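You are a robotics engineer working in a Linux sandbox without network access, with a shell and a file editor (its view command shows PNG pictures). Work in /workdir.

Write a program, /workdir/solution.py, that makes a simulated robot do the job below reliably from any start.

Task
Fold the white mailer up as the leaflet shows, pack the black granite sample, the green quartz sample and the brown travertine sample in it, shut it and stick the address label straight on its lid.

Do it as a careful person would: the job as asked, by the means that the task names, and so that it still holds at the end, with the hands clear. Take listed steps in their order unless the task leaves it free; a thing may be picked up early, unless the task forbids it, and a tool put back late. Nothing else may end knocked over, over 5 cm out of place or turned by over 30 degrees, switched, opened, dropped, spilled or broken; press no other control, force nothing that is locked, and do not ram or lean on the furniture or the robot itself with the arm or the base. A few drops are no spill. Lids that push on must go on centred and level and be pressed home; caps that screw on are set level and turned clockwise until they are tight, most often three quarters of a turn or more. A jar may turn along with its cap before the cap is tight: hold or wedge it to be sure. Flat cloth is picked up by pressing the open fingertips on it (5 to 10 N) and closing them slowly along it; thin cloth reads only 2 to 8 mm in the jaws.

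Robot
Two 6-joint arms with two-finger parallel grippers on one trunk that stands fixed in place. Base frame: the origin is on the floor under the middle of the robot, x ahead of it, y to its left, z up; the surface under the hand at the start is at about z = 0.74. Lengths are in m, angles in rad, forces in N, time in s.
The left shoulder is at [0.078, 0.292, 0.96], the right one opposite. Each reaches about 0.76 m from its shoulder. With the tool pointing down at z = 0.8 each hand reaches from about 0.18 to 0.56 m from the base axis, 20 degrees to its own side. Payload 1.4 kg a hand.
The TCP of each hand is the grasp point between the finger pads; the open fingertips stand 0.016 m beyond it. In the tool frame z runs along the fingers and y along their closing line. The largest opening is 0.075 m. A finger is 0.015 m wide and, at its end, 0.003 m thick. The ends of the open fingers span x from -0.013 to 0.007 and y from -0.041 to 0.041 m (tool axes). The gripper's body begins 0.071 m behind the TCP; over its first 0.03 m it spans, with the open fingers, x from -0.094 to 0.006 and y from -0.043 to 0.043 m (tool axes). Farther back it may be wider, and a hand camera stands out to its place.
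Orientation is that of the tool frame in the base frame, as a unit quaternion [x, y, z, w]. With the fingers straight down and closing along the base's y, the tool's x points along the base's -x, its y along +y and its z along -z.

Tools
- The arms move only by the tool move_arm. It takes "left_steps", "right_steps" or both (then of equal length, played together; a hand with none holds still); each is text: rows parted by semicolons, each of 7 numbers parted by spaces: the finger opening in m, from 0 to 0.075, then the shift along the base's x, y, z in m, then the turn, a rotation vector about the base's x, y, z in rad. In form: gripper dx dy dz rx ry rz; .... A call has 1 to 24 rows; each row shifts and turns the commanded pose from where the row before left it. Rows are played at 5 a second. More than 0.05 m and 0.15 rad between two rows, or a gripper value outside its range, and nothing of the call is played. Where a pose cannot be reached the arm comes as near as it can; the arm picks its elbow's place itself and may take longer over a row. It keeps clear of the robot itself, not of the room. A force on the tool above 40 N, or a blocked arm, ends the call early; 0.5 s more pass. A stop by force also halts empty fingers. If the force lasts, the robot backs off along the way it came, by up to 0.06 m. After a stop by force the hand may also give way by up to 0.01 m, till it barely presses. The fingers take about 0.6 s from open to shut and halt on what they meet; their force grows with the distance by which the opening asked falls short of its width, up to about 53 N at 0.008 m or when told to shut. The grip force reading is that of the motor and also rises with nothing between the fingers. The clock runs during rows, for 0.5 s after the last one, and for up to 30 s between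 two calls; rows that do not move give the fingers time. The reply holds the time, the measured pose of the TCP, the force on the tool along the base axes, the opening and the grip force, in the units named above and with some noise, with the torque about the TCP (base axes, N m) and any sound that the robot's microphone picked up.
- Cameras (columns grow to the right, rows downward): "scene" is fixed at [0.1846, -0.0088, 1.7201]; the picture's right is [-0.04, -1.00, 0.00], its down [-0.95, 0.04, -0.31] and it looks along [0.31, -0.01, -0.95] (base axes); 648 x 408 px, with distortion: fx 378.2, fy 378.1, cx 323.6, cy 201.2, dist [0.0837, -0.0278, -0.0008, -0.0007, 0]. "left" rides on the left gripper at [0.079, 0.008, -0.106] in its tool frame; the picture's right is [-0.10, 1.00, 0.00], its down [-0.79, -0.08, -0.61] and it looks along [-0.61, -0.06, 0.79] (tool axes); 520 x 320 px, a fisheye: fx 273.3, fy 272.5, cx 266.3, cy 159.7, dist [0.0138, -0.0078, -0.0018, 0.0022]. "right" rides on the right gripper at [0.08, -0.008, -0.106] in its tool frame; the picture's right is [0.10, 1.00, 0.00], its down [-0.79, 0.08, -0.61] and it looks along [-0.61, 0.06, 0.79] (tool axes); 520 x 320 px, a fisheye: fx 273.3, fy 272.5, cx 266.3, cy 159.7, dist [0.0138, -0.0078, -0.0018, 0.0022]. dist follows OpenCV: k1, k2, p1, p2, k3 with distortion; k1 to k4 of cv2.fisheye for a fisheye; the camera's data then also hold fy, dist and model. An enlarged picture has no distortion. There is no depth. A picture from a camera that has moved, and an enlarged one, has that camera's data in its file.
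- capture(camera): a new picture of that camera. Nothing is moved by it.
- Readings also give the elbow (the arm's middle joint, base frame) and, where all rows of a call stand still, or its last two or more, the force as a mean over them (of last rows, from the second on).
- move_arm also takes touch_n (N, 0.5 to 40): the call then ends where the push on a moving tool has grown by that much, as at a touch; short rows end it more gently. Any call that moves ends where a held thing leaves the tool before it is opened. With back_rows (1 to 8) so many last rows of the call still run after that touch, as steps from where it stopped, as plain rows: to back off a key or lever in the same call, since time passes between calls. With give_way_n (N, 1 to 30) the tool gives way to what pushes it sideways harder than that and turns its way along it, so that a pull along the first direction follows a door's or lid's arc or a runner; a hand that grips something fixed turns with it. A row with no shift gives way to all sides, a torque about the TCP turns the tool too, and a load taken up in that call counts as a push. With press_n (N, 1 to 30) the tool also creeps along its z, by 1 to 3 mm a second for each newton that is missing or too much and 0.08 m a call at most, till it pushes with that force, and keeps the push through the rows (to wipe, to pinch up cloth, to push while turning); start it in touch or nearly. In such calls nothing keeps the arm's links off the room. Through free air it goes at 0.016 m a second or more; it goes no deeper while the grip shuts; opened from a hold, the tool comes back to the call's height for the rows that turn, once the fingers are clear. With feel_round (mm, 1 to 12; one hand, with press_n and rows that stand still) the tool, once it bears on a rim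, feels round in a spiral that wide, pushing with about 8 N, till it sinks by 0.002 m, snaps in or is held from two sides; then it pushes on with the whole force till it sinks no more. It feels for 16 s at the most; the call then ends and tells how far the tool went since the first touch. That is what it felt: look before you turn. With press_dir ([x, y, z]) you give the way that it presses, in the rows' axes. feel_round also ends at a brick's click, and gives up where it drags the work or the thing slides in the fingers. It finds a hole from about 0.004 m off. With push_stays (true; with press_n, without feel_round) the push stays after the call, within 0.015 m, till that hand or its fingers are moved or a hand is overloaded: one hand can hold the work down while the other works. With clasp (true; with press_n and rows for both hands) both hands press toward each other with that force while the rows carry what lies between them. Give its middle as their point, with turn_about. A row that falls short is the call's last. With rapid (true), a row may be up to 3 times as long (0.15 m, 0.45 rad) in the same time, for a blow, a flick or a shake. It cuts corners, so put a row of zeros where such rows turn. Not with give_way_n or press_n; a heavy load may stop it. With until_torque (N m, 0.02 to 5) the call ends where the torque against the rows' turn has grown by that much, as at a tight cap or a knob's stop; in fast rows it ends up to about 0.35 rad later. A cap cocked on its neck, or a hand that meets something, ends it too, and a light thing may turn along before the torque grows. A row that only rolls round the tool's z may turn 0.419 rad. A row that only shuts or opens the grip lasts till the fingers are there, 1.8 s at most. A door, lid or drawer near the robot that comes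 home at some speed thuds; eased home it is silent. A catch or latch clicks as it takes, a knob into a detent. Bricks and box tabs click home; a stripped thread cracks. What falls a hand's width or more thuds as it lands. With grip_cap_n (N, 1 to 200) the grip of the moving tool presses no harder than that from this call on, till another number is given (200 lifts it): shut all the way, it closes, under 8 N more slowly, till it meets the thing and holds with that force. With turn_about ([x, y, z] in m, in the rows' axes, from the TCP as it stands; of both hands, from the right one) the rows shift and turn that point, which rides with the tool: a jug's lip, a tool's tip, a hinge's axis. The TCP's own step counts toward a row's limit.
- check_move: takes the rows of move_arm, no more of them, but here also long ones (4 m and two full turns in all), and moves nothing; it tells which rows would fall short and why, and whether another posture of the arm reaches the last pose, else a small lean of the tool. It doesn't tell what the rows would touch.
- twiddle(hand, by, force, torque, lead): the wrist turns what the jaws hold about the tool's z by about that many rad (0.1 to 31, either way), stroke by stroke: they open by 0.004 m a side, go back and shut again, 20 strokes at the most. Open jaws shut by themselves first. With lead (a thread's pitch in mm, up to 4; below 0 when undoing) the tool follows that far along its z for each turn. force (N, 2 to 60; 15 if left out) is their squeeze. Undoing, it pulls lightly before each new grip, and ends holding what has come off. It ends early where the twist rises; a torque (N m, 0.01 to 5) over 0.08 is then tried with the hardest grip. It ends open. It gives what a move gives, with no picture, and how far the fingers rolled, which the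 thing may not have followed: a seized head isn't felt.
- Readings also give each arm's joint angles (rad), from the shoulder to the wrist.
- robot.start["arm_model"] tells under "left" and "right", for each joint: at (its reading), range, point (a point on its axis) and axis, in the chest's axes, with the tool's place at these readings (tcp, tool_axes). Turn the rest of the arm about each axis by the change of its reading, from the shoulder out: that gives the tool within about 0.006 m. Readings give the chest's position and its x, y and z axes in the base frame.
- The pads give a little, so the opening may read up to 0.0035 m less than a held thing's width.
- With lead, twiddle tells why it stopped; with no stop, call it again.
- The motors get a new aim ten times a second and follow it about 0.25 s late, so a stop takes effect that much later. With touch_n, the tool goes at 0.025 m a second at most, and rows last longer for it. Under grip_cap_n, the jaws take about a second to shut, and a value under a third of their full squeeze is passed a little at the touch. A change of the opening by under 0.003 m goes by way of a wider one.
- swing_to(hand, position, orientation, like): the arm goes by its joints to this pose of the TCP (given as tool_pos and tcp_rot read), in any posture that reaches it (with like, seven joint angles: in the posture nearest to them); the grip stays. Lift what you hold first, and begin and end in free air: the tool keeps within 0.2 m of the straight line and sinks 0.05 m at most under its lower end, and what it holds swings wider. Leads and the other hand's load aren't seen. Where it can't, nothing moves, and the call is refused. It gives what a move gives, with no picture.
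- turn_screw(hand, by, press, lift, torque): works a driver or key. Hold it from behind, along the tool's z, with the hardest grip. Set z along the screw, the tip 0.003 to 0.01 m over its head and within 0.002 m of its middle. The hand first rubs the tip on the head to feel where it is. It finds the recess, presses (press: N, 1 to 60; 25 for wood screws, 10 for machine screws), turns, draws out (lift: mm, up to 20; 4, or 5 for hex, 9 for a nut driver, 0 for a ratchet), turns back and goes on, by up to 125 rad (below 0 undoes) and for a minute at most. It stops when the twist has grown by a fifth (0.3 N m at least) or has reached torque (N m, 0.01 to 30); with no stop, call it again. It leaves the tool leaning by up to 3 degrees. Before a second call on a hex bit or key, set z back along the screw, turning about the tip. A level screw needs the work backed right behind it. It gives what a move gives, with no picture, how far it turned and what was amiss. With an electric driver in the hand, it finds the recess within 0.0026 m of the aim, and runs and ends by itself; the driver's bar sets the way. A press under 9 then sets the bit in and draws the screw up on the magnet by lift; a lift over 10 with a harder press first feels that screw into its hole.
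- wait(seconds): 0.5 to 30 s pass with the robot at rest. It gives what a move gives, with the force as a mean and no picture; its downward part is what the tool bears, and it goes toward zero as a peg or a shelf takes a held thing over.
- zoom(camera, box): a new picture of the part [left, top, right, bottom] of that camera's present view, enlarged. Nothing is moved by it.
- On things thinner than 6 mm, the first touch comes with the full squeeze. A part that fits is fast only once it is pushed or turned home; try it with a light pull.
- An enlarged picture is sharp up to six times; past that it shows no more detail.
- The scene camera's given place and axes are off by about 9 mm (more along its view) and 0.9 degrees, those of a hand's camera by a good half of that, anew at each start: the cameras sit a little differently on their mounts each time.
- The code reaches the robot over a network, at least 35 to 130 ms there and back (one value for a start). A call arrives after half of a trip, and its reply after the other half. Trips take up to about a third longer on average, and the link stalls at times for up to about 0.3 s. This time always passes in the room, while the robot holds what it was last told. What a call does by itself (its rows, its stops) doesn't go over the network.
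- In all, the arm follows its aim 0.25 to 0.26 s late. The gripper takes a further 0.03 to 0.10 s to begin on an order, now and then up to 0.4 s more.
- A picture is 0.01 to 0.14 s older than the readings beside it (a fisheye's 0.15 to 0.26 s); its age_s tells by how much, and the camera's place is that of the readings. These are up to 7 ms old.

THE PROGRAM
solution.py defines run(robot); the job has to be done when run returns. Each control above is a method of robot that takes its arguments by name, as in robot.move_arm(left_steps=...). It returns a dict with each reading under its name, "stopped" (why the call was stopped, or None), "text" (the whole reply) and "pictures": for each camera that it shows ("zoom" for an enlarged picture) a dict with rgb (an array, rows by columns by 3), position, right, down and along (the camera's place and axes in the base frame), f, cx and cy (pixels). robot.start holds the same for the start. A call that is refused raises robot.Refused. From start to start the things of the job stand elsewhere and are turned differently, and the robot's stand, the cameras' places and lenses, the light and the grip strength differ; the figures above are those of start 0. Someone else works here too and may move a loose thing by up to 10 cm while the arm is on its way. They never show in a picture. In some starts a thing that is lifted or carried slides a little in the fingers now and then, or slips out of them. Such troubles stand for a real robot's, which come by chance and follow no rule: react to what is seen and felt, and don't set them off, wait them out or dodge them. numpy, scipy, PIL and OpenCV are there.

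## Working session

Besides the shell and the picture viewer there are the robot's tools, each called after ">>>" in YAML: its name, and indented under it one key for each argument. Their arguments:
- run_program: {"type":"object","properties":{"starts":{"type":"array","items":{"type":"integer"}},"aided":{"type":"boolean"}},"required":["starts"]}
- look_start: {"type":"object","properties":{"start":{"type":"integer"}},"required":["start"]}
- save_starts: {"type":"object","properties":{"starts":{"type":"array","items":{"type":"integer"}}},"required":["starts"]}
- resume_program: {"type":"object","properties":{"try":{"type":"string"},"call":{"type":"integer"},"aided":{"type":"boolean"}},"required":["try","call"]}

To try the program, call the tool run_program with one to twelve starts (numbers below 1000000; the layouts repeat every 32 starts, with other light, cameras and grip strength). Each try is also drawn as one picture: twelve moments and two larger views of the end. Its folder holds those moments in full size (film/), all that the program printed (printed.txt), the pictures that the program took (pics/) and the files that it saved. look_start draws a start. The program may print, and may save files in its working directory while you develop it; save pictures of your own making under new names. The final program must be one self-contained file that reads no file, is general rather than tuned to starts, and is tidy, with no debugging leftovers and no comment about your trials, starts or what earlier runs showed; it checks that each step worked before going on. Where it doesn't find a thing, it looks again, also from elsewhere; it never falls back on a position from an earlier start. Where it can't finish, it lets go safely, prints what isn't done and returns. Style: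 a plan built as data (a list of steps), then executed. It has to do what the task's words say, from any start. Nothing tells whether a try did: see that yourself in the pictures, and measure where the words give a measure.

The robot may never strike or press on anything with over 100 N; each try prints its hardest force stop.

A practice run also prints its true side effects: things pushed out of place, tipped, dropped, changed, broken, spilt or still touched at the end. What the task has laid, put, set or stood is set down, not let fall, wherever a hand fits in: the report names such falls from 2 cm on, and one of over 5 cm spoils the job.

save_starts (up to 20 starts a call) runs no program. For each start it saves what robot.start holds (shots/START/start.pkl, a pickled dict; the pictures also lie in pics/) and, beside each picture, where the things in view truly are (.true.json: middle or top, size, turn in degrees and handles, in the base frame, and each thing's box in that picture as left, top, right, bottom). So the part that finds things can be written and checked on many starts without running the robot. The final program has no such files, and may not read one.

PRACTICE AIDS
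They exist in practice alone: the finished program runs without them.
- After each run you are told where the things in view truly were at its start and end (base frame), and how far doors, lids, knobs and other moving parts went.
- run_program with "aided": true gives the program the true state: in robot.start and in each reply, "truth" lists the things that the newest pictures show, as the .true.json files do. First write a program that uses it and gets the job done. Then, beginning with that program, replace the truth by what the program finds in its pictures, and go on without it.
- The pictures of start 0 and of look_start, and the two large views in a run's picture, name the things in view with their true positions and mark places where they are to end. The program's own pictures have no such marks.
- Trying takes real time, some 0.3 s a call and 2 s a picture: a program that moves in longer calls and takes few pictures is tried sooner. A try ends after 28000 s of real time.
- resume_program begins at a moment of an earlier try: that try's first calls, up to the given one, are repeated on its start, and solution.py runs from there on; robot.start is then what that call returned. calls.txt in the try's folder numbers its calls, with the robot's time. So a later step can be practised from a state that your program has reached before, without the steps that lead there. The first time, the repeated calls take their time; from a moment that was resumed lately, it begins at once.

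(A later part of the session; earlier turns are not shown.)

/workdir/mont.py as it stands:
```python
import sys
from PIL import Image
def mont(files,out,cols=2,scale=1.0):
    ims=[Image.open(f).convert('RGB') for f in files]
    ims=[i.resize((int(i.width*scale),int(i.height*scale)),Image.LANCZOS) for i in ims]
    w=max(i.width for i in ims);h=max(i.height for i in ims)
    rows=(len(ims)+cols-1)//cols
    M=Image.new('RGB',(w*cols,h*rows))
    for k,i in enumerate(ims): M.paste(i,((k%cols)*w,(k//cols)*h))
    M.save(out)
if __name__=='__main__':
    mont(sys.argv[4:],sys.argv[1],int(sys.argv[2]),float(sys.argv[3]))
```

>>> run_program:
  starts: [0,2,7]
  aided: true

```text
start 0: the program ran to its end; ended at 101 s after 55 calls; force stops 0; side effects: none; picture: runs/085_start0/film.png
truly, at the start (base frame, m): white mailer middle [0.411, -0.019, 0.741], turned -103.0 degrees; black granite sample middle [0.384, 0.251, 0.748], turned 6.0 degrees; white mailer inside top [0.415, -0.02, 0.743], turned -103.0 degrees; green quartz sample middle [0.552, 0.275, 0.748], turned 57.0 degrees; brown travertine sample middle [0.618, 0.158, 0.748], turned -125.0 degrees; address label middle [0.633, -0.259, 0.8], turned -121.0 degrees; white mailer right front ear middle [0.301, -0.101, 0.741], turned to -0.0 degrees (shut 90.0, open 0.0); white mailer right outer wall middle [0.385, -0.137, 0.741], turned to -0.0 degrees (shut 90.0, open 0.0); white mailer right wall top middle [0.376, -0.177, 0.741], turned to 0.0 degrees (shut 90.0, open 0.0); white mailer front wall middle [0.322, 0.001, 0.741], turned to -0.0 degrees (shut 90.0, open 0.0); white mailer right inner wall middle [0.368, -0.216, 0.741], turned to 0.0 degrees (shut 90.0, open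 0.0); white mailer right back ear middle [0.477, -0.14, 0.741], turned to 0.0 degrees (shut 90.0, open 0.0); white mailer back wall middle [0.501, -0.039, 0.741], turned to -0.0 degrees (shut 90.0, open 0.0); white mailer left front ear middle [0.346, 0.102, 0.741], turned to -0.0 degrees (shut 90.0, open 0.0); white mailer left outer wall middle [0.438, 0.099, 0.741], turned to -0.0 degrees (shut 90.0, open 0.0); white mailer right lid wing middle [0.566, -0.156, 0.741], turned to 0.0 degrees (shut 90.0, open 0.0)
truly, at the end (base frame, m): white mailer middle [0.411, -0.019, 0.741], turned -103.0 degrees; black granite sample middle [0.384, 0.251, 0.748], turned 6.0 degrees; white mailer inside top [0.415, -0.02, 0.743], turned -103.0 degrees; green quartz sample middle [0.552, 0.275, 0.748], turned 57.0 degrees; brown travertine sample middle [0.618, 0.158, 0.748], turned -125.0 degrees; address label middle [0.633, -0.259, 0.8], turned -121.0 degrees; white mailer right inner wall middle [0.368, -0.216, 0.741], turned to 0.0 degrees (shut 90.0, open 0.0); white mailer right wall top middle [0.376, -0.177, 0.741], turned to 0.0 degrees (shut 90.0, open 0.0); white mailer left inner wall middle [0.455, 0.178, 0.741], turned to 0.0 degrees (shut 90.0, open 0.0); white mailer right outer wall middle [0.385, -0.137, 0.741], turned to -0.0 degrees (shut 90.0, open 0.0); white mailer right front ear middle [0.301, -0.101, 0.741], turned to -0.0 degrees (shut 90.0, open 0.0); white mailer left front ear middle [0.346, 0.102, 0.741], turned to -0.0 degrees (shut 90.0, open 0.0); white mailer left wall top middle [0.447, 0.139, 0.741], turned to 0.0 degrees (shut 90.0, open 0.0); white mailer right back ear middle [0.477, -0.14, 0.741], turned to 0.0 degrees (shut 90.0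, open 0.0); white mailer left outer wall middle [0.438, 0.099, 0.741], turned to -0.0 degrees (shut 90.0, open 0.0); white mailer right lid wing middle [0.566, -0.156, 0.741], turned to 0.0 degrees (shut 90.0, open 0.0)
truly, parts that move: white mailer right front ear turns from 90 (shut) to 0 (open) degrees: -0 at the start, -0 to -0 on the way, -0 at the end; white mailer right outer wall turns from 90 (shut) to 0 (open) degrees: -0 at the start, -0 to -0 on the way, -0 at the end; white mailer right wall top turns from 90 (shut) to 0 (open) degrees: 0 at the start, 0 to 0 on the way, 0 at the end; white mailer front wall turns from 90 (shut) to 0 (open) degrees: -0 at the start, -0 to -0 on the way, -0 at the end; white mailer right inner wall turns from 90 (shut) to 0 (open) degrees: 0 at the start, 0 to 0 on the way, 0 at the end; white mailer right back ear turns from 90 (shut) to 0 (open) degrees: 0 at the start, 0 to 0 on the way, 0 at the end; white mailer back wall turns from 90 (shut) to 0 (open) degrees: -0 at the start, -0 to -0 on the way, -0 at the end; white mailer left front ear turns from 90 (shut) to 0 (open) degrees: -0 at the start, -0 to -0 on the way, -0 at the end

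start 2: the program ran to its end; ended at 91 s after 54 calls; force stops 0; side effects: none; picture: runs/085_start2/film.png
truly, at the start (base frame, m): white mailer middle [0.311, 0.075, 0.741], turned -110.0 degrees; black granite sample middle [0.271, 0.343, 0.748], turned -167.0 degrees; white mailer inside top [0.315, 0.074, 0.743], turned -110.0 degrees; green quartz sample middle [0.495, 0.332, 0.748], turned -171.0 degrees; brown travertine sample middle [0.365, 0.357, 0.748], turned 14.0 degrees; address label middle [0.493, -0.184, 0.8], turned -110.0 degrees; white mailer right outer wall middle [0.27, -0.038, 0.741], turned to -0.0 degrees (shut 90.0, open 0.0); white mailer right wall top middle [0.256, -0.077, 0.741], turned to 0.0 degrees (shut 90.0, open 0.0); white mailer right front ear middle [0.191, 0.009, 0.741], turned to -0.0 degrees (shut 90.0, open 0.0); white mailer right back ear middle [0.36, -0.053, 0.741], turned to 0.0 degrees (shut 90.0, open 0.0); white mailer right inner wall middle [0.242, -0.114, 0.741], turned to 0.0 degrees (shut 90.0, open 0.0); white mailer left inner wall middle [0.381, 0.265, 0.741], turned to 0.0 degrees (shut 90.0, open 0.0); white mailer front wall middle [0.226, 0.107, 0.741], turned to -0.0 degrees (shut 90.0, open 0.0); white mailer left wall top middle [0.367, 0.227, 0.741], turned to 0.0 degrees (shut 90.0, open 0.0); white mailer back wall middle [0.397, 0.044, 0.741], turned to -0.0 degrees (shut 90.0, open 0.0); white mailer left outer wall middle [0.353, 0.189, 0.741], turned to -0.0 degrees (shut 90.0, open 0.0)
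truly, at the end (base frame, m): white mailer middle [0.311, 0.075, 0.741], turned -110.0 degrees; black granite sample middle [0.271, 0.343, 0.748], turned -167.0 degrees; white mailer inside top [0.315, 0.074, 0.743], turned -110.0 degrees; green quartz sample middle [0.495, 0.332, 0.748], turned -171.0 degrees; brown travertine sample middle [0.365, 0.357, 0.748], turned 14.0 degrees; address label middle [0.493, -0.184, 0.8], turned -110.0 degrees; white mailer left inner wall middle [0.381, 0.265, 0.741], turned to 0.0 degrees (shut 90.0, open 0.0); white mailer left wall top middle [0.367, 0.227, 0.741], turned to 0.0 degrees (shut 90.0, open 0.0); white mailer left front ear middle [0.263, 0.204, 0.741], turned to -0.0 degrees (shut 90.0, open 0.0); white mailer left outer wall middle [0.353, 0.189, 0.741], turned to -0.0 degrees (shut 90.0, open 0.0); white mailer left back ear middle [0.432, 0.142, 0.741], turned to 0.0 degrees (shut 90.0, open 0.0); white mailer right inner wall middle [0.242, -0.114, 0.741], turned to 0.0 degrees (shut 90.0, open 0.0); white mailer front wall middle [0.226, 0.107, 0.741], turned to -0.0 degrees (shut 90.0, open 0.0); label feeder middle [0.526, -0.196, 0.77], turned -110.0 degrees; white mailer right wall top middle [0.256, -0.077, 0.741], turned to 0.0 degrees (shut 90.0, open 0.0); white mailer right back ear middle [0.36, -0.053, 0.741], turned to 0.0 degrees (shut 90.0, open 0.0)
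truly, parts that move: white mailer right outer wall turns from 90 (shut) to 0 (open) degrees: -0 at the start, -0 to -0 on the way, -0 at the end; white mailer right wall top turns from 90 (shut) to 0 (open) degrees: 0 at the start, 0 to 0 on the way, 0 at the end; white mailer right front ear turns from 90 (shut) to 0 (open) degrees: -0 at the start, -0 to -0 on the way, -0 at the end; white mailer right back ear turns from 90 (shut) to 0 (open) degrees: 0 at the start, 0 to 0 on the way, 0 at the end; white mailer right inner wall turns from 90 (shut) to 0 (open) degrees: 0 at the start, 0 to 0 on the way, 0 at the end; white mailer left inner wall turns from 90 (shut) to 0 (open) degrees: 0 at the start, 0 to 0 on the way, 0 at the end; white mailer front wall turns from 90 (shut) to 0 (open) degrees: -0 at the start, -0 to -0 on the way, -0 at the end; white mailer left wall top turns from 90 (shut) to 0 (open) degrees: 0 at the start, 0 to 0 on the way, 0 at the end

start 7: the program ran to its end; ended at 104 s after 54 calls; force stops 0; side effects: none; picture: runs/085_start7/film.png
truly, at the start (base frame, m): white mailer middle [0.386, 0.014, 0.741], turned -75.0 degrees; black granite sample middle [0.289, 0.298, 0.748], turned 142.0 degrees; white mailer inside top [0.39, 0.015, 0.743], turned -75.0 degrees; green quartz sample middle [0.442, 0.315, 0.748], turned 10.0 degrees; brown travertine sample middle [0.559, 0.231, 0.748], turned -129.0 degrees; address label middle [0.54, -0.224, 0.8], turned -108.0 degrees; white mailer left inner wall middle [0.336, 0.21, 0.741], turned to 0.0 degrees (shut 90.0, open 0.0); white mailer left wall top middle [0.346, 0.171, 0.741], turned to 0.0 degrees (shut 90.0, open 0.0); white mailer left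 outer wall middle [0.356, 0.132, 0.741], turned to -0.0 degrees (shut 90.0, open 0.0); white mailer left front ear middle [0.273, 0.093, 0.741], turned to -0.0 degrees (shut 90.0, open 0.0); white mailer left back ear middle [0.447, 0.138, 0.741], turned to 0.0 degrees (shut 90.0, open 0.0); white mailer left lid wing middle [0.536, 0.156, 0.741], turned to 0.0 degrees (shut 90.0, open 0.0); white mailer front wall middle [0.298, -0.008, 0.741], turned to -0.0 degrees (shut 90.0, open 0.0); white mailer right inner wall middle [0.437, -0.181, 0.741], turned to 0.0 degrees (shut 90.0, open 0.0); label feeder middle [0.574, -0.235, 0.77], turned -108.0 degrees; white mailer back wall middle [0.475, 0.037, 0.741], turned to -0.0 degrees (shut 90.0, open 0.0)
truly, at the end (base frame, m): white mailer middle [0.386, 0.014, 0.741], turned -75.0 degrees; black granite sample middle [0.289, 0.298, 0.748], turned 142.0 degrees; white mailer inside top [0.39, 0.015, 0.743], turned -75.0 degrees; green quartz sample middle [0.442, 0.315, 0.748], turned 10.0 degrees; brown travertine sample middle [0.559, 0.231, 0.748], turned -129.0 degrees; address label middle [0.54, -0.224, 0.8], turned -108.0 degrees; white mailer left inner wall middle [0.336, 0.21, 0.741], turned to 0.0 degrees (shut 90.0, open 0.0); white mailer left wall top middle [0.346, 0.171, 0.741], turned to 0.0 degrees (shut 90.0, open 0.0); white mailer right inner wall middle [0.437, -0.181, 0.741], turned to 0.0 degrees (shut 90.0, open 0.0); white mailer left outer wall middle [0.356, 0.132, 0.741], turned to -0.0 degrees (shut 90.0, open 0.0); white mailer right wall top middle [0.427, -0.142, 0.741], turned to 0.0 degrees (shut 90.0, open 0.0); white mailer right front ear middle [0.325, -0.109, 0.741],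 turned to -0.0 degrees (shut 90.0, open 0.0); white mailer left back ear middle [0.447, 0.138, 0.741], turned to 0.0 degrees (shut 90.0, open 0.0); white mailer left front ear middle [0.273, 0.093, 0.741], turned to -0.0 degrees (shut 90.0, open 0.0); label feeder middle [0.574, -0.235, 0.77], turned -108.0 degrees; white mailer right outer wall middle [0.417, -0.103, 0.741], turned to -0.0 degrees (shut 90.0, open 0.0)
truly, parts that move: white mailer left inner wall turns from 90 (shut) to 0 (open) degrees: 0 at the start, 0 to 0 on the way, 0 at the end; white mailer left wall top turns from 90 (shut) to 0 (open) degrees: 0 at the start, 0 to 0 on the way, 0 at the end; white mailer left outer wall turns from 90 (shut) to 0 (open) degrees: -0 at the start, -0 to -0 on the way, -0 at the end; white mailer left front ear turns from 90 (shut) to 0 (open) degrees: -0 at the start, -0 to -0 on the way, -0 at the end; white mailer left back ear turns from 90 (shut) to 0 (open) degrees: 0 at the start, 0 to 0 on the way, 0 at the end; white mailer left lid wing turns from 90 (shut) to 0 (open) degrees: 0 at the start, 0 to 0 on the way, 0 at the end; white mailer front wall turns from 90 (shut) to 0 (open) degrees: -0 at the start, -0 to -0 on the way, -0 at the end; white mailer right inner wall turns from 90 (shut) to 0 (open) degrees: 0 at the start, 0 to 0 on the way, 0 at the end
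```

```bash
cd /workdir; cat runs/085*/log.txt; python mont.py pics/m.png 4 0.9 $(ls runs/085_start0/pics/*right.png | tail -4) $(ls runs/085_start2/pics/*left.png | tail -4) $(ls runs/085_start7/pics/*right.png | tail -4)
```

```text
(no output)
```

View /workdir/pics/m.png

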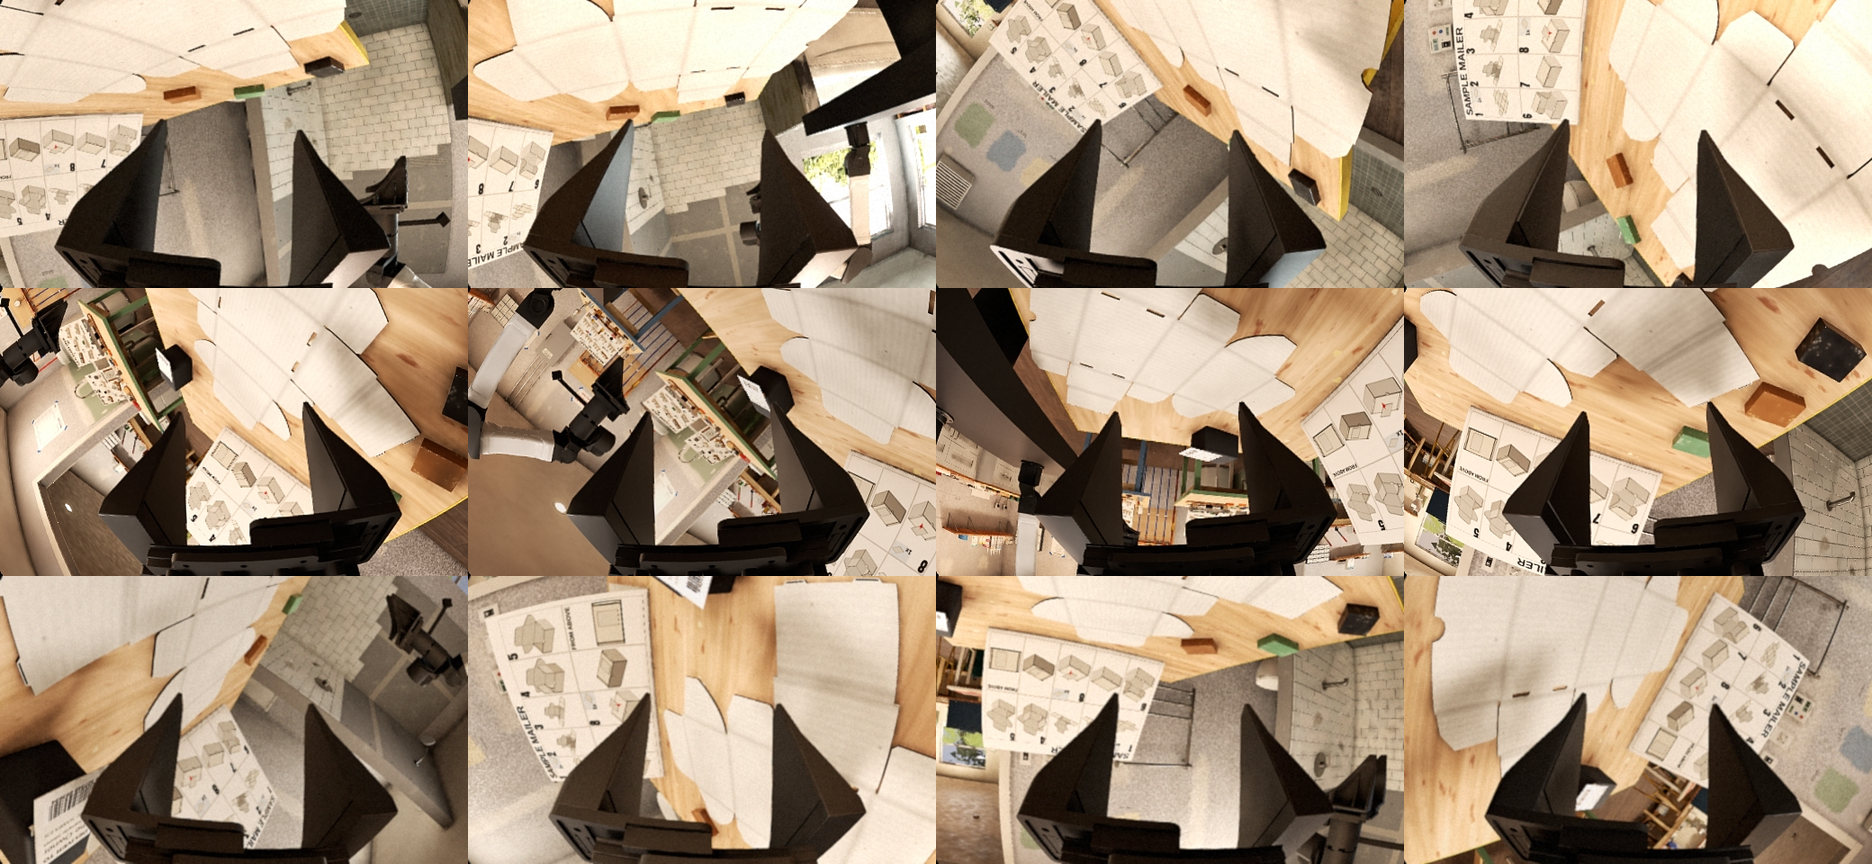

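```bash
cd /workdir && ls -la . src dev | head -150
```

```text
.:
total 60
drwxr-xr-x  8 agent agent  4096 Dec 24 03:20 .
drwxr-xr-x 22 root  root   4096 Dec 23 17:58 ..
drwxr-xr-x  3 agent agent  4096 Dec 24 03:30 dev
-rwxr-xr-x  1 agent agent   236 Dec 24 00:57 lg.sh
-rw-r--r--  1 agent agent   525 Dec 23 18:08 mont.py
drwxr-xr-x  2 agent agent  4096 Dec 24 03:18 pics
drwxr-xr-x 91 agent agent  4096 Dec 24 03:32 runs
drwxr-xr-x 18 agent agent  4096 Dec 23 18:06 shots
-rw-r--r--  1 agent agent    87 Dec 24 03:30 solution.py
drwxr-xr-x  2 agent agent  4096 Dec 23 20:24 src
drwxr-xr-x  3 agent agent  4096 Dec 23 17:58 start0

dev:
total 196
drwxr-xr-x 3 agent agent 4096 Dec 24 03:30 .
drwxr-xr-x 8 agent agent 4096 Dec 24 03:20 ..
drwxr-xr-x 2 agent agent 4096 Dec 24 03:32 __pycache__
-rw-r--r-- 1 agent agent 4259 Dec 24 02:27 a_old.py
-rw-r--r-- 1 agent agent 4054 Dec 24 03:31 aid.py
-rw-r--r-- 1 agent agent 6777 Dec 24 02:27 b_old.py
-rw-r--r-- 1 agent agent 1669 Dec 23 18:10 e1.py
-rw-r--r-- 1 agent agent 6980 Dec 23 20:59 fast.py
-rw-r--r-- 1 agent agent 1471 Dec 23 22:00 fit.py
-rw-r--r-- 1 agent agent 1716 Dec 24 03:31 gather.py
-rw-r--r-- 1 agent agent 2375 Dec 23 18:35 geo.py
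-rw-r--r-- 1 agent agent 1297 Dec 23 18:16 kin.py
-rw-r--r-- 1 agent agent 1765 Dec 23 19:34 lay.py
-rw-r--r-- 1 agent agent 3895 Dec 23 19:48 lib0.py
-rw-r--r-- 1 agent agent 1938 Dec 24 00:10 mon.py
-rw-r--r-- 1 agent agent  550 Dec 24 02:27 n.py
-rw-r--r-- 1 agent agent 1308 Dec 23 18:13 ov.py
-rw-r--r-- 1 agent agent 4811 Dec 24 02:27 plan.py
-rw-r--r-- 1 agent agent 2365 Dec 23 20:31 s025.py
-rw-r--r-- 1 agent agent 2438 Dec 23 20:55 s027.py
-rw-r--r-- 1 agent agent  903 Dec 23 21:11 s030.py
-rw-r--r-- 1 agent agent 1881 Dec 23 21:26 s032.py
-rw-r--r-- 1 agent agent 2941 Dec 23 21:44 s034.py
-rw-r--r-- 1 agent agent 1081 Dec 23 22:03 s040.py
-rw-r--r-- 1 agent agent 1873 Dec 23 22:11 s042.py
-rw-r--r-- 1 agent agent 2533 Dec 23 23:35 s044.py
-rw-r--r-- 1 agent agent 1669 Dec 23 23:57 s047.py
-rw-r--r-- 1 agent agent 1596 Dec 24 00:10 s051.py
-rw-r--r-- 1 agent agent  436 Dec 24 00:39 s055.py
-rw-r--r-- 1 agent agent 2592 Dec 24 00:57 s056.py
-rw-r--r-- 1 agent agent 2266 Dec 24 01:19 s059.py
-rw-r--r-- 1 agent agent 5273 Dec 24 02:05 s064.py
-rw-r--r-- 1 agent agent 1684 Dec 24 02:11 s067.py
-rw-r--r-- 1 agent agent 3961 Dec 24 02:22 s068.py
-rw-r--r-- 1 agent agent 2254 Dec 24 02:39 s071.py
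-rw-r--r-- 1 agent agent 4078 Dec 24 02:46 s074.py
-rw-r--r-- 1 agent agent 1126 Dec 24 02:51 s075.py
-rw-r--r-- 1 agent agent 2543 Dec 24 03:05 s076.py
-rw-r--r-- 1 agent agent 2064 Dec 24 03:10 s079.py
-rw-r--r-- 1 agent agent 1256 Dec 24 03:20 s081.py
-rw-r--r-- 1 agent agent 1020 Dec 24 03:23 s083.py
-rw-r--r-- 1 agent agent   16 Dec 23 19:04 see.py
-rw-r--r-- 1 agent agent  464 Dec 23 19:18 t1.py
-rw-r--r-- 1 agent agent 2073 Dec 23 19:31 xp.py

src:
total 32
drwxr-xr-x 2 agent agent  4096 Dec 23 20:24 .
drwxr-xr-x 8 agent agent  4096 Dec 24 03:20 ..
-rw-r--r-- 1 agent agent  6680 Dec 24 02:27 a_geom.py
-rw-r--r-- 1 agent agent 13350 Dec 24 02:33 b_arms.py
```

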